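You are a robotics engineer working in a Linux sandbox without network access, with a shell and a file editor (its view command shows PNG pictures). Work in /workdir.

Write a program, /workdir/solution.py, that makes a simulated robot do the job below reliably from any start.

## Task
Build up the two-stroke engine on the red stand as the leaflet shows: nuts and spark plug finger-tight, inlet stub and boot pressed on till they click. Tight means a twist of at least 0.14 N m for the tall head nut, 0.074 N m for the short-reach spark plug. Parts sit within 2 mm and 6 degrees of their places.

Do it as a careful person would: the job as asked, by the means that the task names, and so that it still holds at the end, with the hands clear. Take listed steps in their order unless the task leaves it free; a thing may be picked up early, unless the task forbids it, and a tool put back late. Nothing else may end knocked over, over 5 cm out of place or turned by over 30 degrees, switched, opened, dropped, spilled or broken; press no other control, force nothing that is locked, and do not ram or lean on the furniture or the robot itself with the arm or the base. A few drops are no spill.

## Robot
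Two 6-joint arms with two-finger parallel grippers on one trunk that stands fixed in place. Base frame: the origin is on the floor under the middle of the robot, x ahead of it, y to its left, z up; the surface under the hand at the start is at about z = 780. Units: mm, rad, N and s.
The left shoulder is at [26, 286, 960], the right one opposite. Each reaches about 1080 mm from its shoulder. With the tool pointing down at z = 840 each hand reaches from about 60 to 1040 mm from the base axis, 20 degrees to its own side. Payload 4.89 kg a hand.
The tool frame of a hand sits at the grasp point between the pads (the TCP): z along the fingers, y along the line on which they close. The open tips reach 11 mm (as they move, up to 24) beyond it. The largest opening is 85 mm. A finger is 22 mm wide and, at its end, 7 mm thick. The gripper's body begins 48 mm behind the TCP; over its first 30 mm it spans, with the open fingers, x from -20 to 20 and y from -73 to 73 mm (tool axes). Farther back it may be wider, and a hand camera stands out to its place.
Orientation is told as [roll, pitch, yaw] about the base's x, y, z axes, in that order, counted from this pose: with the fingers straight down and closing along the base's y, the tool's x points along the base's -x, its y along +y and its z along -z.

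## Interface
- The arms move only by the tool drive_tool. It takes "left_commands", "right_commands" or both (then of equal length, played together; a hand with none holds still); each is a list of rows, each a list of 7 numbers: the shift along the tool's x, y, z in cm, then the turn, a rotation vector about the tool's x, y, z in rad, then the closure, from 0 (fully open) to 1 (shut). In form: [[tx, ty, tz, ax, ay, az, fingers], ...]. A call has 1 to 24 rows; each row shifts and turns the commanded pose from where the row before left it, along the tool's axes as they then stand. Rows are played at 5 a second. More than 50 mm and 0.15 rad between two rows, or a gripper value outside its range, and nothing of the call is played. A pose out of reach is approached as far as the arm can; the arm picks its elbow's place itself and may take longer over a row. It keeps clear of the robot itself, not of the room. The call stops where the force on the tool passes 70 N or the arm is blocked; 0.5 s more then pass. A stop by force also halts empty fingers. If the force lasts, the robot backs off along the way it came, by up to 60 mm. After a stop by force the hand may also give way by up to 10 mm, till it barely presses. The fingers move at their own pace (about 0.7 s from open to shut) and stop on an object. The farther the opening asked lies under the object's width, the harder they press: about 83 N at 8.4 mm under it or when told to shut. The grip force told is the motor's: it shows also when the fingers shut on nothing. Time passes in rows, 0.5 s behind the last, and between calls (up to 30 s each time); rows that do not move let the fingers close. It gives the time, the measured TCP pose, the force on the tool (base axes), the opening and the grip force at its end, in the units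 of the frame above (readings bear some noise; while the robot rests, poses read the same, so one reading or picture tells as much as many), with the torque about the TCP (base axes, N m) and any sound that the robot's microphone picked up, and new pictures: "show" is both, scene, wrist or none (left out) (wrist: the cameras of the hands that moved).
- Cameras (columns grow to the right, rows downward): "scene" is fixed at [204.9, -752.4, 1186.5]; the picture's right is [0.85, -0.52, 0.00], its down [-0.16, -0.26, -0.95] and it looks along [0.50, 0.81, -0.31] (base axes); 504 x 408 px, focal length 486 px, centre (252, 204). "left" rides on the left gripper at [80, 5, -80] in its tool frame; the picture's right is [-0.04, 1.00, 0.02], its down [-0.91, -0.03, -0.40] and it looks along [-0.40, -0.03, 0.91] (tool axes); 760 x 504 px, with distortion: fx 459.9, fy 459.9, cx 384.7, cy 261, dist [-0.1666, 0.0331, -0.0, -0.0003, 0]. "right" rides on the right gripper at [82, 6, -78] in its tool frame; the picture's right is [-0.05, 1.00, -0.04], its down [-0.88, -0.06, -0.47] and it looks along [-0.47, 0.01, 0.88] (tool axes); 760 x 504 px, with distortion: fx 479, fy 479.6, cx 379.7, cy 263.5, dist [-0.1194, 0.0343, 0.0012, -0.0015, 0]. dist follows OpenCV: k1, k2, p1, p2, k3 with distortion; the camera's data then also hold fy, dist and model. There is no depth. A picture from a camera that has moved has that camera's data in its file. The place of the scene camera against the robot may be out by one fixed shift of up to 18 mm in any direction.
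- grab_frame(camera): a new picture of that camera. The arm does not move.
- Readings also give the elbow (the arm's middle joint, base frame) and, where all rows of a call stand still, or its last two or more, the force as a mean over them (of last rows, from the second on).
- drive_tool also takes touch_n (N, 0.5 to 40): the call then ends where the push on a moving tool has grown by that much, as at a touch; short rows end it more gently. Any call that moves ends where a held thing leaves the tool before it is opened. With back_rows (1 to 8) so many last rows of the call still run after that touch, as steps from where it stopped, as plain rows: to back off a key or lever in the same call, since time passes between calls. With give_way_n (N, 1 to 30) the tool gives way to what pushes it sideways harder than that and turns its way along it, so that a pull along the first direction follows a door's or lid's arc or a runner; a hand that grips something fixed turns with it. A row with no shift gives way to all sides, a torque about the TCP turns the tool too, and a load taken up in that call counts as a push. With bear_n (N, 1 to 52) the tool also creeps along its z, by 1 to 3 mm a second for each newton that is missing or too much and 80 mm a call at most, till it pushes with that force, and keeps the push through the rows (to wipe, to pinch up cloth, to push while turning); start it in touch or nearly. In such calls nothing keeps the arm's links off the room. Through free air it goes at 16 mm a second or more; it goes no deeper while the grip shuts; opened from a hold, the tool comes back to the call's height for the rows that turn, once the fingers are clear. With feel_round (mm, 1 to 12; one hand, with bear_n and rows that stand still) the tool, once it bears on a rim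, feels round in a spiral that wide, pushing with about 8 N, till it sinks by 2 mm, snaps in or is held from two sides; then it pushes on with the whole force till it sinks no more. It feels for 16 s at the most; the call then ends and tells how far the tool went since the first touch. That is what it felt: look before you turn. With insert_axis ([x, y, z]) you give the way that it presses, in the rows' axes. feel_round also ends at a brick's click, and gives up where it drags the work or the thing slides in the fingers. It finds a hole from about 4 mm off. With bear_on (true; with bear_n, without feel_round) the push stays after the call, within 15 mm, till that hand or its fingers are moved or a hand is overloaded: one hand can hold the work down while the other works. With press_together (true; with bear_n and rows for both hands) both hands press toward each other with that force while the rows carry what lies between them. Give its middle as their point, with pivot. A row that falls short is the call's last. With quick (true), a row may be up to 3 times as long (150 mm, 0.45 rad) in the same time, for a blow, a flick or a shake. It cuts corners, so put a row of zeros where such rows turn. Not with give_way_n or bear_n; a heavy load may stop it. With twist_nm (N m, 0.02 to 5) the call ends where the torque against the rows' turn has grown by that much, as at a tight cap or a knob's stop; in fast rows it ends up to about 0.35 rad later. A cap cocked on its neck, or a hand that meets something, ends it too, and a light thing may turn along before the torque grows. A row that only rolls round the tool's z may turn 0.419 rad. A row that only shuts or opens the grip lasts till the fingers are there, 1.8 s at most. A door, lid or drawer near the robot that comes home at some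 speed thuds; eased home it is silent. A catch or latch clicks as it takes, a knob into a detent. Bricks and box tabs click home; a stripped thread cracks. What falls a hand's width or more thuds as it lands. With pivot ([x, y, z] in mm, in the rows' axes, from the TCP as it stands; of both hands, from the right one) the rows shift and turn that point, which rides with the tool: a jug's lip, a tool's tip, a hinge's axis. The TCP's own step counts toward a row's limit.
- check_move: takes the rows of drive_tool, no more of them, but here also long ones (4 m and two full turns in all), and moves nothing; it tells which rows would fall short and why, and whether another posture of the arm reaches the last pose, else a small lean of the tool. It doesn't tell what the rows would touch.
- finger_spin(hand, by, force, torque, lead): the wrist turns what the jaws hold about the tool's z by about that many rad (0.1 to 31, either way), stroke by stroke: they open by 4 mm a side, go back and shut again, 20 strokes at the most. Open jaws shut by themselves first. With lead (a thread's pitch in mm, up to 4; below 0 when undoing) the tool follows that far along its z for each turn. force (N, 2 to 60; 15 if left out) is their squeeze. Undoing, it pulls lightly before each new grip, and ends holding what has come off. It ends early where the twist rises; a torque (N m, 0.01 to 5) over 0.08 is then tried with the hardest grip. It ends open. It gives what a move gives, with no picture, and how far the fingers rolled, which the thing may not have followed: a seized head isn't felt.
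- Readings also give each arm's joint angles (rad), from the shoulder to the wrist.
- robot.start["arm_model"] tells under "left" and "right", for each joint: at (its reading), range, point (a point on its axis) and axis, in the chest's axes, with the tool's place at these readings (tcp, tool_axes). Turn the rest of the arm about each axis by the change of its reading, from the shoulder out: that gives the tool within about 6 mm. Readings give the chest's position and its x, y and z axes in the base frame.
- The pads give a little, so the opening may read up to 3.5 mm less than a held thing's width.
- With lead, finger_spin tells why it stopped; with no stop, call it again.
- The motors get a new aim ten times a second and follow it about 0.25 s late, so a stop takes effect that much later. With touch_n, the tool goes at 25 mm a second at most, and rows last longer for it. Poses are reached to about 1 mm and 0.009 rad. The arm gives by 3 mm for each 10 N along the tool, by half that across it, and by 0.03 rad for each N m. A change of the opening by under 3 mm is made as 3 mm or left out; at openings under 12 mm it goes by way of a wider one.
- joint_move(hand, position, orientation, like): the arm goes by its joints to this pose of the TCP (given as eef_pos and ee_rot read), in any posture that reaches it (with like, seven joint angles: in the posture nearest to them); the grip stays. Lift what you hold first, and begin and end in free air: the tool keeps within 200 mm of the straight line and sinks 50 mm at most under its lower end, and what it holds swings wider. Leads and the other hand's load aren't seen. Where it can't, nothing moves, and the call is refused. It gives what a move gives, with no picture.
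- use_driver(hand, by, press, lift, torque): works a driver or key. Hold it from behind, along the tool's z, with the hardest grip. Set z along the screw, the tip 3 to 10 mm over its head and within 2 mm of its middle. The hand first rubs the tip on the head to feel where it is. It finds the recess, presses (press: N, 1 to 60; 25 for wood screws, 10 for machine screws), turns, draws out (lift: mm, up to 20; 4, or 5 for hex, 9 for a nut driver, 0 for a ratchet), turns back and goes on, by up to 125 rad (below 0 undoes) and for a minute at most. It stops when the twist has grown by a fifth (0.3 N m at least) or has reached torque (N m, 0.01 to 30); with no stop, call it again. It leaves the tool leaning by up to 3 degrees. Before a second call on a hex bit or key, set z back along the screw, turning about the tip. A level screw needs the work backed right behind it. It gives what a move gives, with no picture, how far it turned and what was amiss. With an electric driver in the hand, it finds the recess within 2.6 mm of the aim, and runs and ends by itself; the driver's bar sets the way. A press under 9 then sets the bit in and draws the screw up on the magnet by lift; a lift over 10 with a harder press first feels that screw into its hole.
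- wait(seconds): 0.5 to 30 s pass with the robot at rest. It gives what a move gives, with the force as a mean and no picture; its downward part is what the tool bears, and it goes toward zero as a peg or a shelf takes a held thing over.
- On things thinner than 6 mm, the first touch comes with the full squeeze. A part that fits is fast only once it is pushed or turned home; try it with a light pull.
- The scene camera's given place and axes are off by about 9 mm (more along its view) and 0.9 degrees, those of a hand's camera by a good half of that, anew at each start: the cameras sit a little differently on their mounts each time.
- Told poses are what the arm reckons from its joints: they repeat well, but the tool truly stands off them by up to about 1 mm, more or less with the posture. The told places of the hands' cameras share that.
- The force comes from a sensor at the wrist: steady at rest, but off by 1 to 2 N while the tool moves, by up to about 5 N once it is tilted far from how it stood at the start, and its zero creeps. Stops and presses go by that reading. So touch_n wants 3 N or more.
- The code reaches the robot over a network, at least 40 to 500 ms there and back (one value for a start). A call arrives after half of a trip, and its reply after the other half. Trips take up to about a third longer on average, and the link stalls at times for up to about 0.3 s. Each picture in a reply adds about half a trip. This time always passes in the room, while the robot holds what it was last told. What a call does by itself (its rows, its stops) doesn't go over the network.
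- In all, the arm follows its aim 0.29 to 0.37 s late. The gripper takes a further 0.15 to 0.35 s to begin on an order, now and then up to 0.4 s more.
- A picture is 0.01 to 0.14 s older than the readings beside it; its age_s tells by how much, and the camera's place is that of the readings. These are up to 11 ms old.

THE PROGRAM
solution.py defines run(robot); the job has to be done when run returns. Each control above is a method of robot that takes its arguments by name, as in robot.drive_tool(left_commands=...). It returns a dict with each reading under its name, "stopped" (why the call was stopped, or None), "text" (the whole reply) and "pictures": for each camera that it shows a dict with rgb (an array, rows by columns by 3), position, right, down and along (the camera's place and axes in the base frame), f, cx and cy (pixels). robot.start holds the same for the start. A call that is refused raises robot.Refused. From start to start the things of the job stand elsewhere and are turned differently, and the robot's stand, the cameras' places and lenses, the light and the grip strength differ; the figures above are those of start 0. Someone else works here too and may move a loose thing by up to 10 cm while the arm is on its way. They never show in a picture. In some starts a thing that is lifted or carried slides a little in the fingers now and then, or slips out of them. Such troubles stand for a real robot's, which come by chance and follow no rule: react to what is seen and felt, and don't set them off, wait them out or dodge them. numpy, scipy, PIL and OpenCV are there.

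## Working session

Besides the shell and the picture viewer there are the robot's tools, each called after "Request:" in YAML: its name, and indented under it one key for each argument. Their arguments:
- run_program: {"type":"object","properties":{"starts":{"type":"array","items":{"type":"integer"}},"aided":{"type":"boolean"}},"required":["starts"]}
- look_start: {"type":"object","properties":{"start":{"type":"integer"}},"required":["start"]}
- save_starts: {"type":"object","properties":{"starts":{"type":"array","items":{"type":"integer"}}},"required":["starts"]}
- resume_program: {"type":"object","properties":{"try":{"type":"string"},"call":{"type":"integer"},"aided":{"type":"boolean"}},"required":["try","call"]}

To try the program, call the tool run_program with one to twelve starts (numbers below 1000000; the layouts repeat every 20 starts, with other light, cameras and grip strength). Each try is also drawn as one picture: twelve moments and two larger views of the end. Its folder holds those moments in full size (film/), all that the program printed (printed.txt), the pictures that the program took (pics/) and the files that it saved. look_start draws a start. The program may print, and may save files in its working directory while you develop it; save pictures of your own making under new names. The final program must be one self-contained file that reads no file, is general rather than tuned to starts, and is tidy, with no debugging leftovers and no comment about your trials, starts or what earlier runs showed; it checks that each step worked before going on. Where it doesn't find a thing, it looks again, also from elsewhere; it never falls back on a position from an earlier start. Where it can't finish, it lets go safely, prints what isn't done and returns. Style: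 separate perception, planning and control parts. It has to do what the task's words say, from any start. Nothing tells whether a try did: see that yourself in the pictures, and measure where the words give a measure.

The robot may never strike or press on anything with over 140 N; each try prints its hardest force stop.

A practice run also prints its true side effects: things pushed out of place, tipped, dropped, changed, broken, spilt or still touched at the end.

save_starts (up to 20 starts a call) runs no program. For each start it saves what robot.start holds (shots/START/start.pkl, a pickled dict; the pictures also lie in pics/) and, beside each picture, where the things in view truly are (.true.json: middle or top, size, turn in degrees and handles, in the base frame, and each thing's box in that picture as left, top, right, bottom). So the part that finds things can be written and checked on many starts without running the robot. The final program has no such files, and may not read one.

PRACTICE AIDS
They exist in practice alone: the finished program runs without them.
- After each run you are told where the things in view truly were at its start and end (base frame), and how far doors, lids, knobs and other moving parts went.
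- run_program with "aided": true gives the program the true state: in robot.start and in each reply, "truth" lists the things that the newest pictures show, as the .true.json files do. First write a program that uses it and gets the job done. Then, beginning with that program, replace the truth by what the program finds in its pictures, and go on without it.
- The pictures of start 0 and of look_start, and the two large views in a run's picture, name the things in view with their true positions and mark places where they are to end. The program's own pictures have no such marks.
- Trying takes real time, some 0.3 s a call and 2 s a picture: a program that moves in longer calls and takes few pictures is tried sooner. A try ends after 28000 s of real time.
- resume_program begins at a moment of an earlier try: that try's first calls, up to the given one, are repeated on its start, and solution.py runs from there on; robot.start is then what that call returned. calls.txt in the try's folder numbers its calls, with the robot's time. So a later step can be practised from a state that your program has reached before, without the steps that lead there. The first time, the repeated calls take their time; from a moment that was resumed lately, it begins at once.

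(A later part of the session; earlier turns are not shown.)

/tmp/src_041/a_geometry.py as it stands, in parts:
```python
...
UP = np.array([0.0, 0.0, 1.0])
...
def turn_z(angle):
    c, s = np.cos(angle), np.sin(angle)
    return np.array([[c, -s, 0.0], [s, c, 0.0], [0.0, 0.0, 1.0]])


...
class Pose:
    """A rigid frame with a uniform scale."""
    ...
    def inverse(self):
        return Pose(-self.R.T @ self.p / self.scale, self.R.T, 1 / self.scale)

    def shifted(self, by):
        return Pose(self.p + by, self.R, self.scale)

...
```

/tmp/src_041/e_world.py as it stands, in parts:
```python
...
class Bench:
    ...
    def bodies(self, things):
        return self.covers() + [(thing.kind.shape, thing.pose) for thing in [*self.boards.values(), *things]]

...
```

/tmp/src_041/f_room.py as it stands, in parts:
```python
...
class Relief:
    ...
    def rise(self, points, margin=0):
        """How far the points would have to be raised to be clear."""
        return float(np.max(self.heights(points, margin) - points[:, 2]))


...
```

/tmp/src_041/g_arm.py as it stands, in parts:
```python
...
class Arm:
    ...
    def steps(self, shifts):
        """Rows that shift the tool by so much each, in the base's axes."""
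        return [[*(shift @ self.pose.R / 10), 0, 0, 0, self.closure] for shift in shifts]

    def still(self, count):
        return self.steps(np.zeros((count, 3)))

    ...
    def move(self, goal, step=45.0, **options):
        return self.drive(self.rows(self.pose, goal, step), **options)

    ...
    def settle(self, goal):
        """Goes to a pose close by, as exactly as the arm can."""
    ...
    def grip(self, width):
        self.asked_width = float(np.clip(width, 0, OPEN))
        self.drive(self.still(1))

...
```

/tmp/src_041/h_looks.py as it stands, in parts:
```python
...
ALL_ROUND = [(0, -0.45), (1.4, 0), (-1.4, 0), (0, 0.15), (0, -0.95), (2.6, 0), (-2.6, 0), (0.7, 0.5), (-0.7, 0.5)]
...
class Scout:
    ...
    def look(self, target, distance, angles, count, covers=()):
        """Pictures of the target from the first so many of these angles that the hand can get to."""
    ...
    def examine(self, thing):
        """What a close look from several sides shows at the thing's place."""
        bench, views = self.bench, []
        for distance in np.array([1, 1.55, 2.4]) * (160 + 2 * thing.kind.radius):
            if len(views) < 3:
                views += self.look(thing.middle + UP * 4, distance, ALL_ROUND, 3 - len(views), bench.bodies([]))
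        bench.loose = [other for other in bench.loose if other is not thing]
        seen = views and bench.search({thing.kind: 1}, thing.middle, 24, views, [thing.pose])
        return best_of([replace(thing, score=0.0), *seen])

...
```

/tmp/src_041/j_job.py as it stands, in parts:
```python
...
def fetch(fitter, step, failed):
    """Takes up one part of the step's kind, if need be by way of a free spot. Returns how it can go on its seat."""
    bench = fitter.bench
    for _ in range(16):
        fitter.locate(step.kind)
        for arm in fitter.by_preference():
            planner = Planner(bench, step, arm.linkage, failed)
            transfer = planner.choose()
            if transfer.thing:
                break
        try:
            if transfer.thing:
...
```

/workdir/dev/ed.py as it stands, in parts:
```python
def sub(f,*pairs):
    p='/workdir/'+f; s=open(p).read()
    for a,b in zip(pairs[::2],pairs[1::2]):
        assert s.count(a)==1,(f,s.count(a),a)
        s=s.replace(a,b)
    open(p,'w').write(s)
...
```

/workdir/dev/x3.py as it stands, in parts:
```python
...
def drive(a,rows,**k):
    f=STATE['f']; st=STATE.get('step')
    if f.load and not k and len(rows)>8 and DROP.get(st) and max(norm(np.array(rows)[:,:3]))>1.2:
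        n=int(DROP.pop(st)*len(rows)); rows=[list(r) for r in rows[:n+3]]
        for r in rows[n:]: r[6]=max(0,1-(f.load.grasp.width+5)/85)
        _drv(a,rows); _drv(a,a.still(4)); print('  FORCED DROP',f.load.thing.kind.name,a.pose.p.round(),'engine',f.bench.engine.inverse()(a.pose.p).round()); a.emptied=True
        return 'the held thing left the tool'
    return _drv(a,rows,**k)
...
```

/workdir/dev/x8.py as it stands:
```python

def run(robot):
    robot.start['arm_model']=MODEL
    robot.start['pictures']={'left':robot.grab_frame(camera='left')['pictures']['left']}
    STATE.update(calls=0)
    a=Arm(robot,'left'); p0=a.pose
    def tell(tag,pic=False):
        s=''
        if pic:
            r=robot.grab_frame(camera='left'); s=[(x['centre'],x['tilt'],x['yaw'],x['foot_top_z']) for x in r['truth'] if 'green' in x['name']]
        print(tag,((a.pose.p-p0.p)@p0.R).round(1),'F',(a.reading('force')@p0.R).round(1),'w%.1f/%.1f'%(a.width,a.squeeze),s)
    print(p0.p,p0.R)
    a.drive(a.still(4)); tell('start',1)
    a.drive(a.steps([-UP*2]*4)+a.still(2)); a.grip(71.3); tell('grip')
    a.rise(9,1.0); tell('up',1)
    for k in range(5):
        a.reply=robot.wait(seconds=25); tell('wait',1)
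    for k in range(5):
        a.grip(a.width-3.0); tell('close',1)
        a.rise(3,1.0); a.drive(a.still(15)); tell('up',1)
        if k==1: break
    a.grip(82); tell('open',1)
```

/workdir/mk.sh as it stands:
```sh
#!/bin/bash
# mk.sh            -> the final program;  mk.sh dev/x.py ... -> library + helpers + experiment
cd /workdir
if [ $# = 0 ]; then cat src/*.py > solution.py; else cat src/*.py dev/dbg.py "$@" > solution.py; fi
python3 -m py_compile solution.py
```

Request:
resume_program:
  try: "041_start291"
  call: 228
  aided: true

```text
start 291: the program ran to its end; ended at 641 s after 30 calls; force stops 0; side effects: none; picture: runs/051_start291/film.png
truly, at the start (base frame, mm): reed valve block middle [695.0, -179.0, 803.0], turned 11.0 degrees; green base gasket middle [498.0, 129.0, 808.0], turned -81.0 degrees; finned cylinder barrel middle [639.0, 152.0, 831.0], turned -81.0 degrees; copper head gasket middle [477.0, 258.0, 808.0], turned 113.0 degrees; cylinder head middle [614.0, 269.0, 815.0], turned -37.0 degrees; hollow dowel middle [792.0, -423.0, 791.0], turned -108.0 degrees; head washer middle [529.0, -258.0, 802.0], turned 107.0 degrees; hollow dowel middle [652.0, -293.0, 799.0], turned 19.0 degrees; head washer middle [534.0, -300.0, 802.0], turned -82.0 degrees; head washer middle [540.0, -342.0, 802.0], turned -103.0 degrees; head washer middle [545.0, -383.0, 802.0], turned 91.0 degrees; rubber inlet stub middle [755.0, -330.0, 808.0], turned -128.0 degrees; tall head nut middle [661.0, -268.0, 799.0], turned -116.0 degrees; tall head nut middle [537.0, -368.0, 799.0], turned -88.0 degrees; tall head nut middle [605.0, -434.0, 799.0], turned -35.0 degrees; tall head nut middle [588.0, -401.0, 799.0],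 turned -1.0 degrees
truly, at the end (base frame, mm): reed valve block middle [652.0, -114.0, 856.0], turned -69.0 degrees; green base gasket middle [499.0, 131.0, 812.0], turned -80.0 degrees; finned cylinder barrel middle [640.0, 153.0, 831.0], turned -81.0 degrees; copper head gasket middle [479.0, 259.0, 808.0], turned 113.0 degrees; cylinder head middle [616.0, 269.0, 815.0], turned -37.0 degrees; hollow dowel middle [590.0, -34.0, 874.0], turned -108.0 degrees; head washer middle [529.0, -258.0, 802.0], turned 107.0 degrees; hollow dowel middle [660.0, -63.0, 874.0], turned -153.0 degrees; head washer middle [535.0, -300.0, 802.0], turned -82.0 degrees; head washer middle [541.0, -342.0, 802.0], turned -103.0 degrees; head washer middle [546.0, -383.0, 802.0], turned 91.0 degrees; rubber inlet stub middle [652.0, -114.0, 880.0], turned -164.0 degrees; tall head nut middle [661.0, -268.0, 799.0], turned -116.0 degrees; tall head nut middle [537.0, -368.0, 799.0], turned -88.0 degrees; tall head nut middle [605.0, -434.0, 799.0], turned -35.0 degrees; tall head nut middle [589.0, -401.0, 799.0], turned -1.0 degrees
[498.6 129.9 820. ] [[-0.99 -0.16 -0.  ]
 [-0.16  0.99  0.  ]
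 [ 0.    0.   -1.  ]]
start [0.2 0.  0. ] F [ 0.4  0.3 -0.4] w81.2/0.1 [([498.0, 129.0, 808.0], 0, -81.0, [807.0, 809.0])]
grip [ 0.2 -0.4  8. ] F [ 0.8  0.  -1. ] w72.8/20.3 
up [-0.5  0.2 -1.7] F [-1.   0.7  8.1] w72.8/19.6 [([499.0, 130.0, 818.0], 1, -81.0, [815.0, 821.0])]
wait [ 0.4  0.2 -1.1] F [ 0.   1.1 -0.5] w72.0/0.0 [([499.0, 130.0, 814.0], 0, -81.0, [807.0, 820.0])]
wait [ 0.4  0.2 -1.1] F [-0.1  0.7 -0.4] w72.0/0.1 [([499.0, 130.0, 814.0], 0, -81.0, [807.0, 820.0])]
wait [ 0.3  0.2 -1.1] F [-0.2  0.8 -0.5] w72.0/0.0 [([499.0, 130.0, 814.0], 0, -81.0, [807.0, 820.0])]
wait [ 0.4  0.2 -1.1] F [ 0.1  0.9 -0.5] w72.0/0.0 [([499.0, 130.0, 814.0], 0, -81.0, [807.0, 820.0])]
wait [ 0.4  0.2 -1.1] F [-0.4  0.6 -0.1] w72.0/0.0 [([499.0, 130.0, 814.0], 0, -81.0, [807.0, 820.0])]
      627  d[ 0.5  0.5 -0.8] F[-0.4  2.5 -1.2] Tz-0.02 w69.6/0 the held thing left the tool; the commanded pose is now the measured o 
close [-0.2  0.6 -0.3] F [-0.   2.5  1.2] w69.6/0.3 [([499.0, 131.0, 815.0], 0, -81.0, [806.0, 824.0])]
up [-0.1  0.6 -2.9] F [-0.1  1.   1.8] w69.6/1.1 [([499.0, 131.0, 815.0], 0, -81.0, [807.0, 824.0])]
close [-0.   0.4 -4.3] F [ 0.4  1.5 -2.1] w66.0/5.5 [([499.0, 130.0, 817.0], 0, -81.0, [807.0, 828.0])]
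up [ 0.1  0.4 -6.8] F [-0.   0.2 -0.5] w66.0/4.3 [([499.0, 130.0, 818.0], 0, -81.0, [807.0, 828.0])]
open [ 0.1  0.4 -6.8] F [-0.5  0.6  0.2] w82.8/0.0 [([499.0, 131.0, 812.0], 0, -80.0, [807.0, 818.0])]
```

```bash
cd /workdir; python3 - <<'E'
s=open('dev/x8.py').read()
i=s.index("    a.drive(a.steps([-UP*2]*4)")
s=s[:i]+'''    for w in np.arange(74.2,71.9,-0.2):
        a.grip(w); f=a.squeeze; a.drive(a.still(4)); tell('grip %.1f %.1f'%(w,f),f>.4)
        if a.squeeze>0.6: break
        a.grip(w+5)
    for k in range(4):
        a.drive(a.steps([UP*0.75]*4)+a.still(2)); tell('up',1)
    a.rise(60,8.0); tell('up',1)
    a.drive(a.still(24)); tell('wait',1)
'''
open('dev/x8.py','w').write(s)
E
./mk.sh dev/m8.py dev/x8.py
```

```text
(no output)
```

Request:
resume_program:
  try: "041_start291"
  call: 228
  aided: true

```text
start 291: the program ran to its end; ended at 537 s after 40 calls; force stops 0; side effects: none; picture: runs/052_start291/film.png
truly, at the start (base frame, mm): reed valve block middle [695.0, -179.0, 803.0], turned 11.0 degrees; green base gasket middle [498.0, 129.0, 808.0], turned -81.0 degrees; finned cylinder barrel middle [639.0, 152.0, 831.0], turned -81.0 degrees; copper head gasket middle [477.0, 258.0, 808.0], turned 113.0 degrees; cylinder head middle [614.0, 269.0, 815.0], turned -37.0 degrees; hollow dowel middle [792.0, -423.0, 791.0], turned -108.0 degrees; head washer middle [529.0, -258.0, 802.0], turned 107.0 degrees; hollow dowel middle [652.0, -293.0, 799.0], turned 19.0 degrees; head washer middle [534.0, -300.0, 802.0], turned -82.0 degrees; head washer middle [540.0, -342.0, 802.0], turned -103.0 degrees; head washer middle [545.0, -383.0, 802.0], turned 91.0 degrees; rubber inlet stub middle [755.0, -330.0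, 808.0], turned -128.0 degrees; tall head nut middle [661.0, -268.0, 799.0], turned -116.0 degrees; tall head nut middle [537.0, -368.0, 799.0], turned -88.0 degrees; tall head nut middle [605.0, -434.0, 799.0], turned -35.0 degrees; tall head nut middle [588.0, -401.0, 799.0], turned -1.0 degrees
truly, at the end (base frame, mm): reed valve block middle [652.0, -114.0, 856.0], turned -69.0 degrees; green base gasket middle [498.0, 130.0, 809.0], turned -81.0 degrees; finned cylinder barrel middle [639.0, 152.0, 831.0], turned -81.0 degrees; copper head gasket middle [477.0, 258.0, 808.0], turned 113.0 degrees; cylinder head middle [614.0, 269.0, 815.0], turned -37.0 degrees; hollow dowel middle [590.0, -34.0, 874.0], turned -108.0 degrees; head washer middle [529.0, -258.0, 802.0], turned 107.0 degrees; hollow dowel middle [660.0, -63.0, 874.0], turned -153.0 degrees; head washer middle [535.0, -300.0, 802.0], turned -82.0 degrees; head washer middle [541.0, -342.0, 802.0], turned -103.0 degrees; head washer middle [546.0, -383.0, 802.0], turned 91.0 degrees; rubber inlet stub middle [652.0, -114.0, 880.0], turned -164.0 degrees; tall head nut middle [661.0, -268.0, 799.0], turned -116.0 degrees; tall head nut middle [537.0, -368.0, 799.0], turned -88.0 degrees; tall head nut middle [605.0, -434.0, 799.0], turned -35.0 degrees; tall head nut middle [589.0, -401.0, 799.0], turned -1.0 degrees
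[498.6 129.9 820. ] [[-0.99 -0.16 -0.  ]
 [-0.16  0.99  0.  ]
 [ 0.    0.   -1.  ]]
start [0.2 0.  0. ] F [ 0.4  0.3 -0.4] w81.2/0.1 [([498.0, 129.0, 808.0], 0, -81.0, [807.0, 809.0])]
grip 74.2 0.0 [ 0.2  0.  -0.1] F [ 0.9  0.3 -0.6] w74.4/0.1 
grip 74.0 0.0 [0.2 0.  0. ] F [ 0.7  0.5 -0.5] w74.4/0.1 
grip 73.8 0.0 [ 0.2  0.  -0.1] F [ 0.7  0.3 -0.4] w74.4/0.0 
grip 73.6 0.0 [ 0.2  0.  -0.1] F [ 0.5  0.3 -0.5] w74.4/0.1 
grip 73.4 0.5 [ 0.1 -0.2 -0.2] F [ 0.3 -0.9 -0.5] w73.6/0.3 [([498.0, 130.0, 808.0], 0, -81.0, [807.0, 810.0])]
grip 73.2 0.0 [ 0.1 -0.2 -0.2] F [ 0.6  0.2 -0.1] w73.6/0.2 
grip 73.0 0.1 [ 0.1 -0.2 -0.2] F [ 0.4  0.4 -0.2] w73.6/0.0 
grip 72.8 1.3 [ 0.2 -0.4 -0.4] F [ 0.7 -0.6  0.2] w73.2/2.1 [([498.0, 130.0, 809.0], 0, -81.0, [807.0, 810.0])]
up [ 0.2 -0.4 -1.4] F [ 0.8 -0.2  4.7] w72.8/1.2 [([498.0, 130.0, 809.0], 0, -81.0, [807.0, 811.0])]
up [-0.1 -0.2 -5.3] F [0.1 0.5 0.3] w72.4/0.1 [([498.0, 130.0, 809.0], 0, -81.0, [807.0, 811.0])]
up [ 0.2 -0.3 -8.5] F [-0.2 -0.   0.6] w72.4/0.0 [([498.0, 130.0, 809.0], 0, -81.0, [807.0, 811.0])]
up [ -0.1  -0.4 -11.4] F [-0.1  0.7  0.7] w72.4/0.0 [([498.0, 130.0, 809.0], 0, -81.0, [807.0, 811.0])]
up [  0.3   0.1 -71.4] F [0.2 0.1 0.5] w72.4/0.0 [([498.0, 130.0, 809.0], 0, -81.0, [807.0, 811.0])]
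wait [  0.4   0.2 -71.2] F [0.4 0.1 0.6] w72.4/0.0 [([498.0, 130.0, 809.0], 0, -81.0, [807.0, 811.0])]
```

```bash
cd /workdir && python3 - <<'E'
s=open('dev/x8.py').read()
i=s.index("    for w in np.arange")
s=s[:i]+'''    g=Pose(p0.p-25.5*p0.R[:,1]-UP*1,p0.R@turn_z(np.pi/2))
    a.rise(20); a.move(g.shifted(UP*20)); a.settle(g.shifted(UP*8)); a.move(g,4.0,touch_n=4); tell('down',1)
    a.grip(71.5); tell('grip',1)
    for k in range(4):
        a.drive(a.steps([UP*0.75]*4)+a.still(2)); tell('up',1)
    a.rise(60,8.0); tell('up',1)
    a.drive(a.still(24)); tell('wait',1)
'''
open('dev/x8.py','w').write(s)
E
./mk.sh dev/m8.py dev/x8.py
```

```text
(no output)
```

Request:
resume_program:
  try: "041_start291"
  call: 228
  aided: true

```text
start 291: the program ran to its end; ended at 514 s after 24 calls; force stops 0; side effects: none; picture: runs/053_start291/film.png
truly, at the start (base frame, mm): reed valve block middle [695.0, -179.0, 803.0], turned 11.0 degrees; green base gasket middle [498.0, 129.0, 808.0], turned -81.0 degrees; finned cylinder barrel middle [639.0, 152.0, 831.0], turned -81.0 degrees; copper head gasket middle [477.0, 258.0, 808.0], turned 113.0 degrees; cylinder head middle [614.0, 269.0, 815.0], turned -37.0 degrees; hollow dowel middle [792.0, -423.0, 791.0], turned -108.0 degrees; head washer middle [529.0, -258.0, 802.0], turned 107.0 degrees; hollow dowel middle [652.0, -293.0, 799.0], turned 19.0 degrees; head washer middle [534.0, -300.0, 802.0], turned -82.0 degrees; head washer middle [540.0, -342.0, 802.0], turned -103.0 degrees; head washer middle [545.0, -383.0, 802.0], turned 91.0 degrees; rubber inlet stub middle [755.0, -330.0, 808.0], turned -128.0 degrees; tall head nut middle [661.0, -268.0, 799.0], turned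 -116.0 degrees; tall head nut middle [537.0, -368.0, 799.0], turned -88.0 degrees; tall head nut middle [605.0, -434.0, 799.0], turned -35.0 degrees; tall head nut middle [588.0, -401.0, 799.0], turned -1.0 degrees
truly, at the end (base frame, mm): reed valve block middle [652.0, -114.0, 856.0], turned -69.0 degrees; green base gasket middle [498.0, 130.0, 810.0], turned -81.0 degrees; finned cylinder barrel middle [639.0, 152.0, 831.0], turned -81.0 degrees; cylinder head middle [614.0, 269.0, 815.0], turned -37.0 degrees; hollow dowel middle [590.0, -34.0, 874.0], turned -108.0 degrees; head washer middle [529.0, -258.0, 802.0], turned 107.0 degrees; hollow dowel middle [660.0, -63.0, 874.0], turned -153.0 degrees; head washer middle [535.0, -300.0, 802.0], turned -82.0 degrees; head washer middle [541.0, -342.0, 802.0], turned -103.0 degrees; head washer middle [546.0, -383.0, 802.0], turned 91.0 degrees; rubber inlet stub middle [652.0, -114.0, 880.0], turned -164.0 degrees; tall head nut middle [661.0, -268.0, 799.0], turned -116.0 degrees; tall head nut middle [537.0, -368.0, 799.0], turned -88.0 degrees; tall head nut middle [605.0, -434.0, 799.0], turned -35.0 degrees; tall head nut middle [589.0, -401.0, 799.0], turned -1.0 degrees; short-reach spark plug middle [645.0, -237.0, 802.0], turned -26.0 degrees
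[498.6 129.9 820. ] [[-0.99 -0.16 -0.  ]
 [-0.16  0.99  0.  ]
 [ 0.    0.   -1.  ]]
start [0.2 0.  0. ] F [ 0.4  0.3 -0.4] w81.2/0.1 [([498.0, 129.0, 808.0], 0, -81.0, [807.0, 809.0])]
      496 to4 d[-0.4 -0.6 -8.1] F[0.1 0.3 0.7] Tz0.01 w81.2/0  
down [  0.5 -25.9   1.1] F [-0.1  0.3 -0.7] w81.2/0.1 [([498.0, 129.0, 808.0], 0, -81.0, [807.0, 809.0])]
grip [  0.3 -25.9   1.1] F [-1.3  0.3 -0.9] w72.4/4.2 [([498.0, 130.0, 808.0], 0, -81.0, [807.0, 810.0])]
up [  0.4 -25.3  -1. ] F [-0.5  0.5  0. ] w72.4/3.8 [([498.0, 130.0, 809.0], 0, -81.0, [807.0, 812.0])]
up [  0.3 -25.8  -4.4] F [-0.3 -0.1 -0.4] w72.4/3.6 [([498.0, 130.0, 810.0], 0, -81.0, [807.0, 812.0])]
up [  0.2 -25.8  -6.5] F [0.1 0.3 1.1] w71.6/2.0 [([498.0, 130.0, 810.0], 0, -81.0, [807.0, 814.0])]
up [  0.1 -26.   -9.7] F [0.6 0.2 0.3] w71.2/0.1 [([498.0, 130.0, 810.0], 0, -81.0, [807.0, 813.0])]
up [  1.3 -24.9 -69.7] F [ 0.   0.6 -0.1] w71.2/0.0 [([498.0, 130.0, 810.0], 0, -81.0, [807.0, 813.0])]
wait [  1.3 -24.9 -69.6] F [ 0.2  0.8 -0.3] w71.2/0.0 [([498.0, 130.0, 810.0], 0, -81.0, [807.0, 813.0])]
```

```bash
cd /workdir && python3 - <<'E'
import cv2,glob,numpy as np
F=sorted(glob.glob('runs/053_start291/pics/*left.png'))
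print(len(F))
ims=[cv2.imread(F[i])[40:480,130:630] for i in (2,3,4,5,6,7)]
cv2.imwrite('v/a.png',np.vstack([np.hstack(ims[:3]),np.hstack(ims[3:])]))
E
```

```text
10
```

View /workdir/v/a.png

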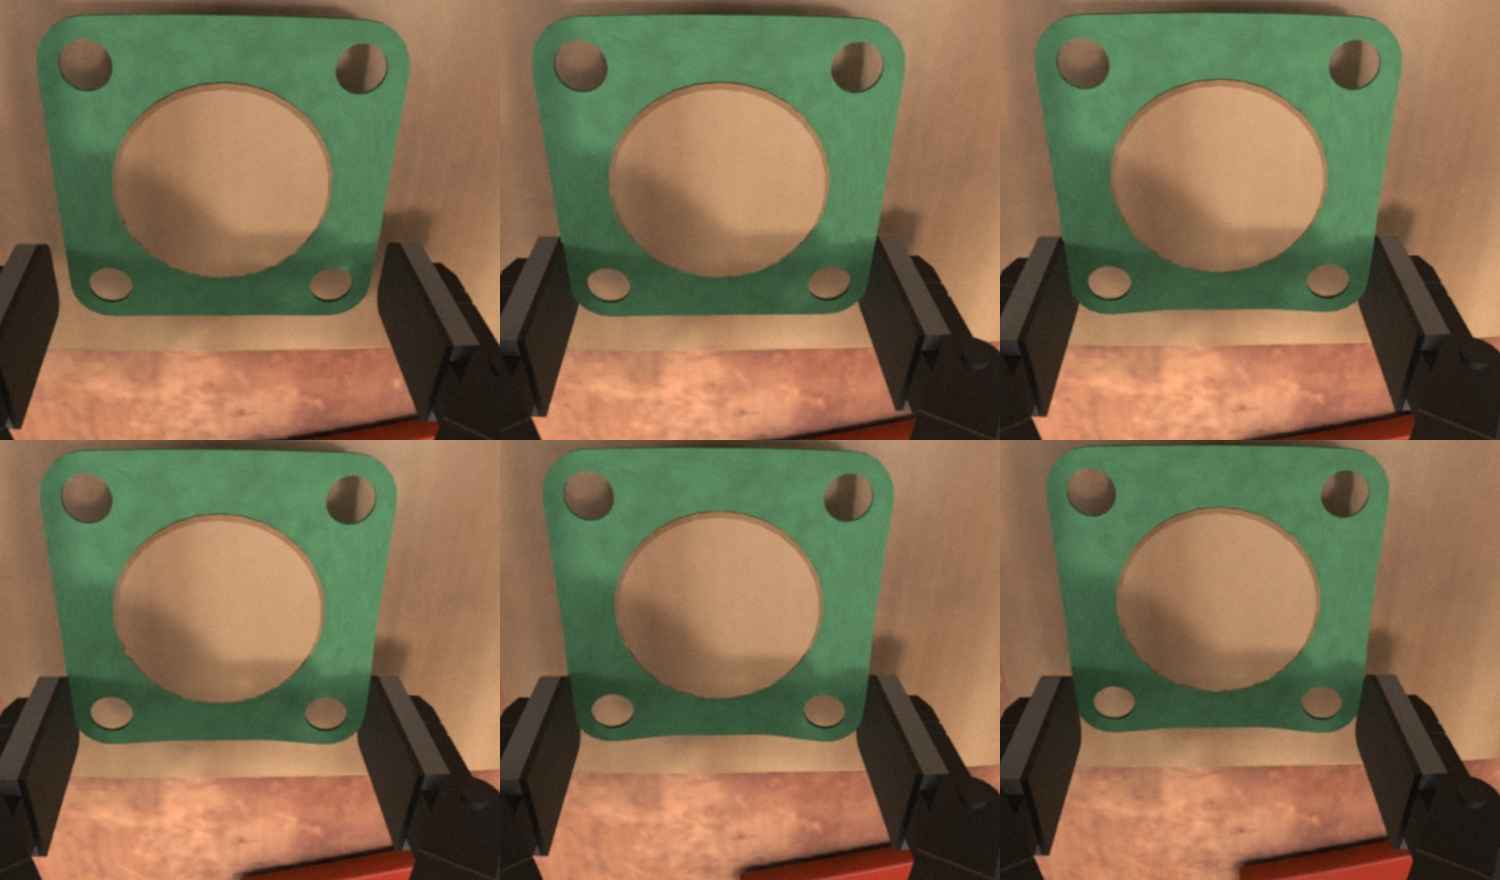

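```bash
cd /workdir; grep -n "576,-25" runs/041_start291/printed.txt | head; awk '/576,-25/{n++} n>=1' runs/041_start291/printed.txt | head -12 | cut -c1-150; sed -n 196,222p src/c_shapes.py; grep -n "def covered" -A16 src/*.py; cat dev/data.py
```

```text
393:  search #290 wa131(576,-251,793) wa64(573,-57,909)
394:  search #294 wa73(576,-251,793) wa60(676,-131,838)
399:  search #312 wa86(583,-261,806) wa58(576,-252,794)
406:  search #323 wa56(676,-131,838) wa51(576,-251,793)
409:  search #335 wa57(576,-252,794) wa56(583,-261,806)
  search #290 wa131(576,-251,793) wa64(573,-57,909)
  search #294 wa73(576,-251,793) wa60(676,-131,838)
  search #298 wa83(575,-245,802) wa61(575,-250,794)
  search close #301 wa75(575,-252,792)
  search #305 wa88(434,-269,786) wa64(575,-252,793)
  search close #308 wa25(391,-264,785)
  search #312 wa86(583,-261,806) wa58(576,-252,794)
  search close #315 wa80(575,-252,792)
  search #319 wa60(577,-252,794) wa55(664,-134,863)
  GIVEN UP the washer is not found
    TRUE []
washer: on
    return shape.solid(disc(12.4), 52, 54, "sides", taper=0.55).solid(disc(6), 54, 61, "top sides")


def boot_shape():
    shape = Shape().solid(disc(20.6), 0, 26, "sides bottom").mark(disc(13), 0, -1)
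    shape.solid(disc(20.6), 26, 29, "sides", taper=0.87).solid(disc(18), 29, 42, "sides")
    return shape.solid(disc(18), 42, 44, "top sides", taper=0.83)


def stub_shape():
    return tube_shape(30.6, 22.4, 32, 2.0).solid(disc(30.7), 19.7, 27.1, "top bottom")


def tray_shape():
    """The board for the small parts, with its posts, pegs and nests."""
    shape = Shape(3.0, 120).solid(slab(229, 259), 0, BOARD_Z, "top")
    for x, y, top in WASHER_POSTS:
        shape.solid(disc(11, x, y), BOARD_Z, top, "").solid(disc(4.5, x, -51.5), BOARD_Z, 16.5, "")
    for diameter, x, y, top in [(4, -84.5, -2, 15), (4, -40.5, -2, 15), (10, *FLAT_PEG), (18, 0, 78, 14), (24.5, *RING_HOLDER)]:
        shape.solid(disc(diameter, x, y), BOARD_Z, top, "top")
    for side in (-1, 1):
        shape.solid(slab(NEST_WALL, 39.5, 0, side * 16.5, 0), 0, 26.5, "top", NEST)
        shape.solid(slab(26.5, NEST_WALL, 0, 0, side * 19), 0, NEST_DEPTH, "top", NEST)
    return shape


def rack_shape():
src/d_fit.py:5:def covered(points, eye, covers):
src/d_fit.py-6-    """Which of the points are hidden from the eye behind the covers, each a shape with its pose."""
src/d_fit.py-7-    hidden = np.zeros(len(points), bool)
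src/d_fit.py-8-    for body, place in covers:
src/d_fit.py-9-        inside = place.inverse()
src/d_fit.py-10-        hidden |= body.hides(inside(points), inside(eye))
src/d_fit.py-11-    return hidden
src/d_fit.py-12-
src/d_fit.py-13-
src/d_fit.py-14-def visible_edges(shape, pose, view, covers=()):
src/d_fit.py-15-    """The shape's edge points in a view: places on the shape, pixels and normals in the picture."""
src/d_fit.py-16-    points, tangents = shape.outline_from(pose.inverse()(view.pose.p))
src/d_fit.py-17-    pixels = view.project(pose(points))
src/d_fit.py-18-    step = view.project(pose(points + 0.5 * tangents)) - pixels
src/d_fit.py-19-    keep = view.sees(pixels) & (norm(step) > 0.05 * view.focal[0] / norm(pose.p - view.pose.p))
src/d_fit.py-20-    keep &= ~covered(pose(points), view.pose.p, covers)
src/d_fit.py-21-    return points[keep], pixels[keep], unit(step[keep])[:, ::-1] * [1, -1]
import glob,pickle,sys,os,time,json
sys.path.insert(0,'/workdir')
from mont import mont
for f in sorted(glob.glob('/workdir/src/*.py')): exec(compile(open(f).read(),f,'exec'))
KINDS={k.name:k for k in list(globals().values()) if isinstance(k,Kind)}; SHAPES={n:k.shape for n,k in KINDS.items()}
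np.set_printoptions(precision=2,suppress=True,linewidth=170)
def survey(s):
    d=[x for x in glob.glob(f'/workdir/runs/00[567]_start{s}')][0]
    L=pickle.load(open(d+'/log.pkl','rb')); fs=sorted(glob.glob(d+'/pics/*.png'))[3:]
    M={'left':Mount(),'right':Mount()}; out=[]
    for e,f in zip(L['log'],fs):
        assert e['side'] in f
        v=View(dict(e['cam'],rgb=cv2.imread(f)[:,:,::-1]),M[e['side']]); v.tag=e['tag']; v.side=e['side']; v.read=e['read']; v.target=e['target']
        v.tool=Pose(np.array(e['read'][v.side+'_eef_pos']),Rotation.from_euler('xyz',e['read'][v.side+'_ee_rot']).as_matrix()@FINGERS_DOWN)
        if 'mask_hand' in globals(): mask_hand(v,v.tool,85)
        out.append(v)
    cf=f'/workdir/dev/cal/{s}.pkl'
    if os.path.exists(cf):
        for k,(p,R) in pickle.load(open(cf,'rb')).items(): M[k].error=Pose(p,R)
    return out,L['truth']
def scale_of(T):
    nom={'finn':(84,97,79),'gree':(76,76),'cyli':(84,84,24),'reed':(40,46,40),'rubb':(31,31,32)}
    a=np.array([(x,n) for t in T for x,n in zip(t.get('size',()),nom.get(t['name'][:4],()))]); return a[:,0]@a[:,1]/(a[:,1]@a[:,1])
def rect(v,pose,z,x0,x1,y0,y1,k=4,grid=10):
    X,Y=np.meshgrid(np.arange(x0,x1,1/k),np.arange(y1,y0,-1/k))
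    im=sample(v.rgb,v.project(pose(np.dstack([X,Y,X*0+z]))),cv2.INTER_CUBIC,cv2.BORDER_CONSTANT)[:,:,::-1].copy()
    for x in range(-300,300,grid):
        for y in range(-300,300,grid): cv2.circle(im,(int((x-x0)*k),int((y1-y)*k)),2 if x==0 or y==0 else 1,(0,255,0) if x*y else (255,0,0),-1)
    return im
def tpose(T,name,i=0):
    t=[t for t in T if t['name'].startswith(name)][i]
    return Pose(np.array([*t['centre'][:2],t['foot_top_z'][0]]),turn_z(np.radians(t['yaw'])),scale_of(T))
def runview(f,mount):
    return View(dict(json.load(open(f+'.json')),rgb=cv2.imread(f+'.png')[:,:,::-1]),mount)
def overlay(v,items,k=2,half=None,covers=(),centre=None,gain=1):
    im=cv2.resize(v.rgb[:,:,::-1],None,fx=k,fy=k,interpolation=cv2.INTER_CUBIC); allp=[]
    if gain!=1: im=cv2.convertScaleAbs(im,alpha=gain)
    for sh,po in items:
        sh=SHAPES[sh] if isinstance(sh,str) else sh
        _,px,n=visible_edges(sh,po,v,covers); allp.append(v.project(po(sh.edges[:,0].mean(0))))
        if not len(px): continue
        o,c=edge_offsets(v,px,n,2.)
        for p,g in zip(px,c*np.exp(-.5*o*o/.81)): cv2.circle(im,tuple(np.round(((p+.5)*k-.5)*8).astype(int)),7,(0,255,0) if g>.4 else (255,0,255),-1,cv2.LINE_AA,3)
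    if half:
        c=(np.mean(allp,0) if centre is None else v.project(centre))*k
        im=cv2.warpAffine(im,np.array([[1,0,round(half-c[0])],[0,1,round(half-c[1])]],float),(2*half,2*half))
    return im
def label(im,t,y=14):
    im=np.ascontiguousarray(im); cv2.putText(im,str(t),(3,y),0,.45,(0,0,0),3); cv2.putText(im,str(t),(3,y),0,.45,(255,255,255),1); return im
def loadrun(d):
    d=glob.glob(f'/workdir/runs/{d}')[0]
    L=pickle.load(open(d+'/log.pkl','rb')); fs=[f for f in glob.glob(d+'/pics/*.png') if 'scene' not in f and '/000_' not in f]
    fs.sort(key=lambda f:int(os.path.basename(f).split('_')[0]))
    M={'left':Mount(),'right':Mount()}
    for k,t in L['mounts'].items(): M[k].error=Pose(*t)
    def get(i):
        e,f=L['log'][i],fs[i]; assert e['side'] in f
        v=runview(f[:-4],M[e['side']]); v.side=e['side']; v.tool=Pose(*e['tool']); v.width=e['width']; v.e=e; v.file=f; v.i=i
        v.fits=[(t,k,Pose(*p),sc) for t,k,p,sc in e['fits']]
        mask_hand(v,v.tool,v.width); return v
    get.L=L; get.n=len(L['log']); get.dir=d
    return get
def benchof(get,k):
    R=get.L['states'][k]; b=Bench(Pose(*R['engine'])); b.fitted={STEPS[i]:Pose(*p) for i,p in R['fitted']}
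    b.boards={KINDS[n]:Thing(KINDS[n],Pose(*p)) for n,p in R['boards']}; b.loose=[Thing(KINDS[n],Pose(*p),.6) for n,p in get.L['states'][min(get.L['states'])]['loose']]; b.boards.pop(TRESTLE,0)
    if all(map(b.of_kind,GASKETS)): b.place_rack()
    b.loose=[Thing(KINDS[n],Pose(*p),.6) for n,p in R['loose']]; return b
```

```bash
cd /workdir/dev && python3 at.py 041_start291 576,-251,793 287 288 289 290 299 300 301 313 314 315 295 296; grep -n "WASHER_POSTS =" -A3 ../src/c_shapes.py; cat ../src/e_search.py
```

```text
123:WASHER_POSTS = [(x, -99.8, 18.0) for x in (-84.0, -40.0, 4.0, 48.0)]
124-FLAT_PEG, RING_HOLDER = (73.5, 20.0, 18.5), (74.0, 88.0, 21.5)
125-FACING_FRONT = Pose(np.zeros(3), turn([np.pi / 2, 0, 0]))
126-
# =====================================================================================
# Perception: finding things
# =====================================================================================

LOOSELY = dict(rise=4.0, tilt=0.15, reaches=(12, 9, 6, 4, 3, 2, 2))     # how to refine a thing that may not be level


def grid(centre, reach, step):
    """Level places in a rectangle round the centre."""
    xs, ys = (np.arange(-(r // step), r // step + 1) * step for r in np.broadcast_to(reach, 2))
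    return centre + np.stack(np.meshgrid(xs, ys, [0.0]), -1).reshape(-1, 3)


def resting(kind, R, scale, perch=0.0):
    """The pose in which a thing, turned so, rests on level ground with its middle over the origin."""
    pose = Pose(-R @ kind.middle * scale, R, scale)
    return pose.shifted(UP * (perch * scale - pose(kind.shape.skin)[:, 2].min()))


def stances(kind, scale, tilts=(0,)):
    """All the ways in which a thing may stand or lie at these tilts."""
    poses = []
    for tilt, side in np.radians([stance for stance in zip(kind.tilts, kind.sides) if stance[0] in tilts]):
        sector = 2 * np.pi if 0 < tilt < np.pi else 2 * np.pi / kind.folds if kind.folds else 0.0
        count = max(1, round(sector * (kind.height / 2 if 0 < tilt < np.pi else kind.radius) / (1.5 * kind.step)))
        for perch, k in product(kind.perches, range(count)):
            poses.append(resting(kind, turn_z(sector * k / count) @ turn_y(tilt) @ turn_z(-side), scale, perch))
    return poses


def in_sight(places, view, covers):
    """At which of the places the view would show a small thing."""
    inside = view.sees(view.project(places))
    inside[inside] = ~covered(places[inside] + UP * 6, view.pose.p, covers)
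    return inside


def busiest(kind, places, views, share, covers=()):
    """That share of the places at which the pictures show the most edges."""
    total, seen = np.zeros(len(places)), np.full(len(places), 0.3)
    for view in views:
        pixels, inside = view.project(places + kind.middle), in_sight(places, view, covers)
        size = int(max(2 * kind.radius, kind.height) * view.focal[0] / norm(places.mean(0) - view.pose.p)) + 3
        total += np.sqrt(np.abs(sample(cv2.blur(norm(view.edges) ** 2, (size, size)), pixels))) * inside
        seen += inside
    return places[np.argsort(-total / seen)[:max(5000, int(share * len(places)))]]


def sweep(shape, poses, places, views, step, count, covers=()):
    """Tries every pose at every place, and returns the best few, no two of them close together."""
    scores = np.zeros((len(places), len(poses)))
    seen = np.full(len(places), 0.7)
    tiles = np.unique((places[:, :2] - places[:, :2].min(0)) // 130, axis=0, return_inverse=True)[1].ravel()
    for view in views:
        grain = view.grain(round(max(1.0, 0.6 * step * view.focal[0] / norm(places.mean(0) - view.pose.p)), 1))
        inside = in_sight(places, view, covers)
        seen += inside
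        for tile in np.unique(tiles[inside]):
            members = np.flatnonzero(inside & (tiles == tile))
            middle = places[members].mean(0)
            for k, pose in enumerate(poses):
                points, tangents = shape.outline_from(pose.inverse()(view.pose.p - middle), shape.detail)
                points, ahead = pose(points), pose(points + tangents)
                angles = 2 * heading((view.project(middle + ahead) - view.project(middle + points)).T)
                found = sample(grain, view.project(places[members, None] + points))
                scores[members, k] -= (found[..., 0] @ np.cos(angles) + found[..., 1] @ np.sin(angles)) / len(points)
    best, rating = scores.argmax(1), scores.max(1) / seen
    found = []
    while len(found) < count and rating.max() > 0:
        k = rating.argmax()
        found.append(poses[best[k]].shifted(places[k]))
        rating[norm(places - places[k]) < 2.5 * step] = 0
    return found


def rated(kind, pose, views, covers=()):
    return Thing(kind, pose, support(kind.shape, pose, views, covers) * likeness(kind, pose, views, covers))


def best_of(things):
    return max(things, key=lambda thing: thing.score)


def rolled(kind, pose):
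    """The pose, and for a hexagon also the one that has corners where the first has flats."""
    return [pose @ Pose(np.zeros(3), turn_z(np.radians(twist))) for twist in (0, *kind.twists * (not kind.folds))]


def rolled_like(kind, pose, other):
    """The pose, rolled about its axis as nearly like the other one as the thing's symmetry allows."""
    if not kind.folds:
        return replace(pose, R=turn_between(other.axis, pose.axis) @ other.R)
    turns = [pose.R @ turn_z(2 * np.pi * k / kind.folds) for k in range(kind.folds)]
    return replace(pose, R=max(turns, key=lambda R: np.sum(R * other.R)))


def refine(kind, guess, views, covers=(), rise=2.0, tilt=0.05, reaches=(8, 5, 3, 2, 2)):
    """The thing that the pictures show near the guessed pose."""
    doubt = leeway((4, 4, rise), (tilt, tilt, 0.2))
    return rated(kind, fit(kind.shape, guess, views, doubt, covers, reaches), views, covers)


def right_way_round(thing, views, covers=(), **how):
    """Chooses among the poses in which the thing would look nearly the same."""
    kind = thing.kind
    lying, pivot = bool(abs(thing.pose.axis[2]) < 0.7), UP * (kind.waist or kind.height / 2)
    for across, angles in ((True, (-20, 20) * lying), (True, (180,) * bool(kind.waist)), (False, kind.twists)):
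        pose = thing.pose
        hinge = pose.axis if not across else unit(np.cross(UP, pose.axis)) if lying else pose.R[:, 1]
        guesses = [nudged(pose, np.r_[0, 0, 0, hinge * angle, 0], pivot) for angle in np.radians(angles)]
        thing = best_of([thing] + [refine(kind, guess, views, covers, **how) for guess in guesses])
    return thing


def top_up(thing):
    """The thing; if its two ends are alike, the upper one counts as its top."""
    if thing.kind in REVERSIBLE and thing.pose.tilt > 1.7:
        return replace(thing, pose=thing.pose @ Pose(UP * thing.kind.height, turn_y(np.pi)))
    return thing


def grounded(thing, ground_z, views, covers):
    """The thing at rest on level ground, unless the pictures clearly show it otherwise."""
    kind, pose = thing.kind, thing.pose
    tilt = min(np.radians(kind.tilts), key=lambda tilt: abs(tilt - pose.tilt))
    R = turn(unit(np.cross(UP, pose.axis)) * (tilt - pose.tilt)) @ pose.R
    rest = resting(kind, R, pose.scale).shifted(at_height(thing.middle, ground_z))
    level = refine(kind, rest, views, covers, rise=0.02, tilt=0.001)
    if kind.height > 20 or abs(rest(kind.middle)[2] - thing.middle[2]) > 3:
        level = refine(kind, Pose(thing.middle - R @ kind.middle * pose.scale, R, pose.scale), views, covers, tilt=0.0)
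    return level if level.score > 0.88 * thing.score else thing


def polished(thing, views, covers):
    """The thing after a finer search round about, which sets a fit right that has latched onto the wrong edges."""
    kind = thing.kind
    poses = [Pose(UP * z, turn_z(yaw)) @ thing.pose.shifted(-thing.middle)
             for z in (-6, -3, 0, 3, 6) for yaw in (-0.12, -0.06, 0, 0.06, 0.12)]
    guesses = sweep(kind.shape, poses, grid(thing.middle, 9, 1.5), views, 2, 3)
    return best_of([thing] + [refine(kind, guess, views, covers, reaches=(3, 2, 2, 2)) for guess in guesses])


def tipped(thing, views, covers):
    """The thing after a search among the poses in which it would lean on something; it is scored down for that freedom."""
    kind = thing.kind
    leans = [turn(turn_z(k * np.pi / 4)[:, 0] * tilt) for k in range(8) for tilt in (0.2, 0.4, 0.65, 0.95)]
    poses = [Pose(UP * z, lean @ turn_z(yaw)) @ thing.pose.shifted(-thing.middle)
             for lean in leans for yaw in (-0.5, -0.25, 0, 0.25, 0.5) for z in (-6, 2, 10)]
    guesses = sweep(kind.shape, poses, grid(thing.middle, 3 * kind.step, kind.step), views, kind.step, 2)
    leaning = best_of([thing] + [refine(kind, guess, views, covers, **LOOSELY) for guess in guesses])
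    leaning = right_way_round(polished(leaning, views, covers), views, covers)
    return replace(leaning, score=0.85 * leaning.score)


def candidates(kind, poses, places, views, count, covers):
    """The likeliest things of a kind that rest in any of these poses at any of these places."""
    places, many = busiest(kind, places, views, 0.3, covers), 6 * count + round(500 / kind.radius)
    guesses = sweep(kind.shape, poses, places, views, kind.step, many, covers)
    things = sorted((refine(kind, guess, views, covers) for guess in guesses), key=lambda thing: -thing.score)
    things = [right_way_round(thing, views, covers) for thing in things[:count + 1 + round(16 / kind.radius + 0.5)]]
    return [right_way_round(polished(thing, views, covers), views, covers) for thing in things]


def overlap(one, other):
    """Whether the two things would have to share some space."""
    def within(a, b):
        core = a.pose(a.kind.middle + 0.7 * (a.kind.shape.skin - a.kind.middle))
        return np.mean(b.kind.shape.distance(b.pose.inverse()(core)) < -1) > 0.35
    return within(one, other) or within(other, one) or (one.kind is other.kind and norm(one.middle - other.middle) < 8)


def shown(thing, views, covers):
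    """The share of the thing's edges that other bodies leave in sight."""
    return len(edge_scores(thing.kind.shape, thing.pose, views, covers)) / len(edge_scores(thing.kind.shape, thing.pose, views))


def credited(thing, ground, views, covers, doubted):
    """The thing, scored lower where it would be hardly seen, sunk or afloat, or where a close look has found nothing."""
    kind, skin = thing.kind, thing.skin
    under = ground.heights(skin, -8)
    sunk = np.mean(under - skin[:, 2] > 3) > 0.2 or np.max(np.minimum(under, ground.table_z + 12) - skin[:, 2]) > 3
    afloat = ground.rise(skin, 4) < -4 - max(kind.perches)
    depth = -min(body.distance(place.inverse()(thing.middle)) for body, place in covers)
    buried = kind.radius < 20 and depth > max(0.5, 3 - kind.height / 2)
    sights = [unit(view.pose.p - thing.middle) for view in views if in_sight(thing.middle[None], view, covers)[0]]
    edge_on = kind.height < 2 and all(abs(sight @ thing.pose.axis) < 0.3 for sight in sights)
    doubts = (sunk or buried) + afloat + edge_on + sum(overlap(thing, other) for other in doubted)
    return replace(thing, score=thing.score * min(1.0, 0.4 + shown(thing, views, covers)) * 0.7 ** doubts)


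def pick_out(wanted, seen, known):
    """The surest of the things seen, up to so many of each kind, leaving out those known already."""
    found = []
    for thing in sorted(seen, key=lambda thing: -thing.sureness):
        room = sum(other.kind is thing.kind for other in found) < wanted[thing.kind]
        if room and not any(overlap(thing, other) for other in [*found, *known]):
            found.append(thing)
    return found


def look_again(thing, view, covers):
    """The thing as one close picture shows it, if it has stayed within a finger's breadth of where it was."""
    def best_near(pose):
        variants = rolled(kind, pose)
        centred = [variant.shifted(-thing.middle) for variant in variants]
        guesses = variants + sweep(kind.shape, centred, grid(thing.middle, 12, 1), [view], 1, 4)
        poses = [fit(kind.shape, guess, [view], doubt, covers, (10, 7, 5, 3, 2, 2)) for guess in guesses]
        return best_of(rated(kind, pose, [view], covers) for pose in poses)

    kind = thing.kind
    rocking = 0.03 * (len(rolled(kind, thing.pose)) > 1)
    doubt = leeway((3, 3, 0.0), (rocking, rocking, 0.2 * bool(kind.folds or rocking or thing.pose.tilt > 0.3)))
    seen = best_near(thing.pose)
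    if kind.waist and abs(thing.pose.axis[2]) < 0.15:
        swapped = best_near(nudged(thing.pose, np.r_[0, 0, 0, UP * np.pi, 0], UP * kind.waist))
        return swapped if swapped.score > 1.07 * seen.score else seen
    return seen


def exhaust_side(barrel, views):
    """The barrel's pose among the four that differ only in where the exhaust is, and how clearly it wins."""
    exhaust = BARREL.shape.near(np.array([0, -75, 37]), 33)
    poses = [barrel.pose @ Pose(np.zeros(3), turn_z(k * np.pi / 2)) for k in range(4)]
    evidence = np.array([np.sum(edge_scores(exhaust, pose, views) - 0.3) for pose in poses])
    second, first = np.sort(evidence)[-2:]
    return poses[evidence.argmax()], min(2 * first, first - second)


def in_fingers(kind, held, tool, upright, view, covers):
    """The thing in the fingers, in the tool's frame. `upright` are the room's axes in that frame as it was gripped.

    One picture tells little of its distance, so it counts as turned or slid only where that fits much better."""
    def best_fit(shift, spin, slides=((0, 0, 0),)):
        doubt = block_diag(shift, guess.R * (spin, spin, 0.04 if kind.folds else 0.3), 0)
        guesses = [pose.shifted(slide) for pose in rolled(kind, guess) for slide in slides]
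        poses = [fit(kind.shape, pose, [view], doubt, covers, (10, 7, 5, 3, 2, 2)) for pose in guesses]
        return best_of(rated(kind, pose, [view], covers) for pose in poses)

    guess = tool @ held
    snug, sway = tool.R @ upright * (0.6, 0.6, 0.01), 1 / kind.radius
    options = [best_fit(snug, 0.001), best_fit(snug, sway)]
    strayed = [0.25 * max(0.0, norm(thing.middle - guess(kind.middle)) - 1) for thing in options]
    for way in (tool.axis, -UP):
        options.append(best_fit(kind.radius / 30 * np.eye(3) + 3 * np.outer(way, way), sway, np.outer((0, -6, 6, 12), way)))
    handicaps = np.array([strayed[0], strayed[1] + 0.2, 0.45, 0.45]) * (0.3 if kind.folds else 1)
    best = options[np.argmax([thing.score for thing in options] / (1 + handicaps))]
    return replace(best, pose=rolled_like(kind, tool.inverse() @ best.pose, held))
```

View /workdir/v/a.png

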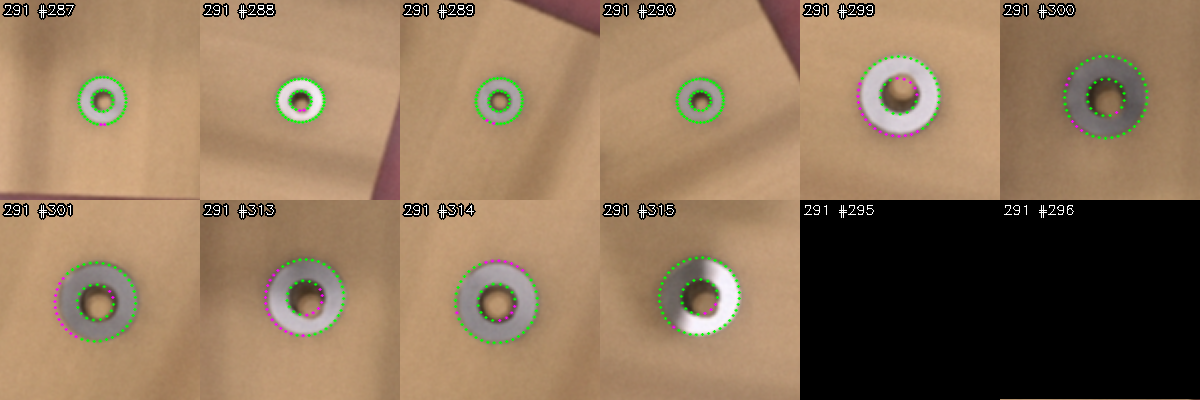

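```bash
cd /workdir && python3 - <<'E'
import sys; sys.path.insert(0,'dev')
from ed import *
sub('src/h_looks.py','''        bench, views = self.bench, []
        for distance in np.array([1, 1.55, 2.4]) * (160 + 2 * thing.kind.radius):
            if len(views) < 3:
                views += self.look(thing.middle + UP * 4, distance, ALL_ROUND, 3 - len(views), bench.bodies([]))
''','''        bench, views, target = self.bench, [], thing.middle + UP * 4
        covers = [(body, place) for body, place in bench.bodies([]) if body.distance(place.inverse()(target)) > 0]
        for distance in np.array([1, 1.55, 2.4]) * (160 + 2 * thing.kind.radius):
            if len(views) < 3:
                views += self.look(target, distance, ALL_ROUND, 3 - len(views), covers)
''')
sub('src/j_job.py','for _ in range(16):','for _ in range(24):')
E
grep -n "def distance" -A8 src/c_shapes.py
for r in runs/021_* runs/026_* runs/035_* runs/037_* runs/040_*; do awk -v r=$(basename $r) '/^STEP/{s=$2} /slipped out|left the tool/&&/^  [a-z]/{print r, s, substr($0,1,50)} /slid in/{print r,s,"slid"}' $r/printed.txt; done | uniq -c | awk '{print $1,$2,$3,$4,$5,$6,$7}'
```

```text
113:    def distance(self, points):
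114-        """A lower bound of each point's distance from the body, below zero inside it."""
115-        return np.min([(points @ normals.T - offsets).max(-1) for normals, offsets in self.planes], 0)
116-
117-
118-STUDS = np.array([(-28.0, -28.0), (28.0, 28.0), (28.0, -28.0), (-28.0, 28.0)])   # dowels go on the first two
119-INLET = np.array([74.0, 0.0, 80.0])
120-BOARD_Z, DECK_Z, STUD_TOP_Z = 9.0, 92.0, 190.0
121-NEST = Pose(np.array([-72.0, 78.5, BOARD_Z]))                # the middle of the floor of the walled nest on the tray
1 021_start8 8 stopped in row 20
1 026_start107 17 stopped in row 24
1 026_start117 15 stopped in row 4
2 026_start119 1 the inlet stub slipped
1 035_start205 13 the nut slipped out
2 035_start211 4 the base gasket slipped
1 035_start214 14 the nut slipped out
1 035_start215 15 the nut slipped out
1 037_start220 2 the dowel slipped out
1 037_start221 6 stopped in row 6
1 037_start227 15 the nut slipped out
1 037_start229 2 the dowel slipped out
1 037_start229 4 the base gasket slipped
1 037_start229 13 the nut slipped out
1 037_start230 0 the reed block slipped
1 037_start230 14 stopped in row 15
1 037_start232 4 the base gasket slipped
5 040_start271 4 the base gasket slipped
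1 040_start272 13 the nut slipped out
1 040_start274 13 stopped in row 5
```

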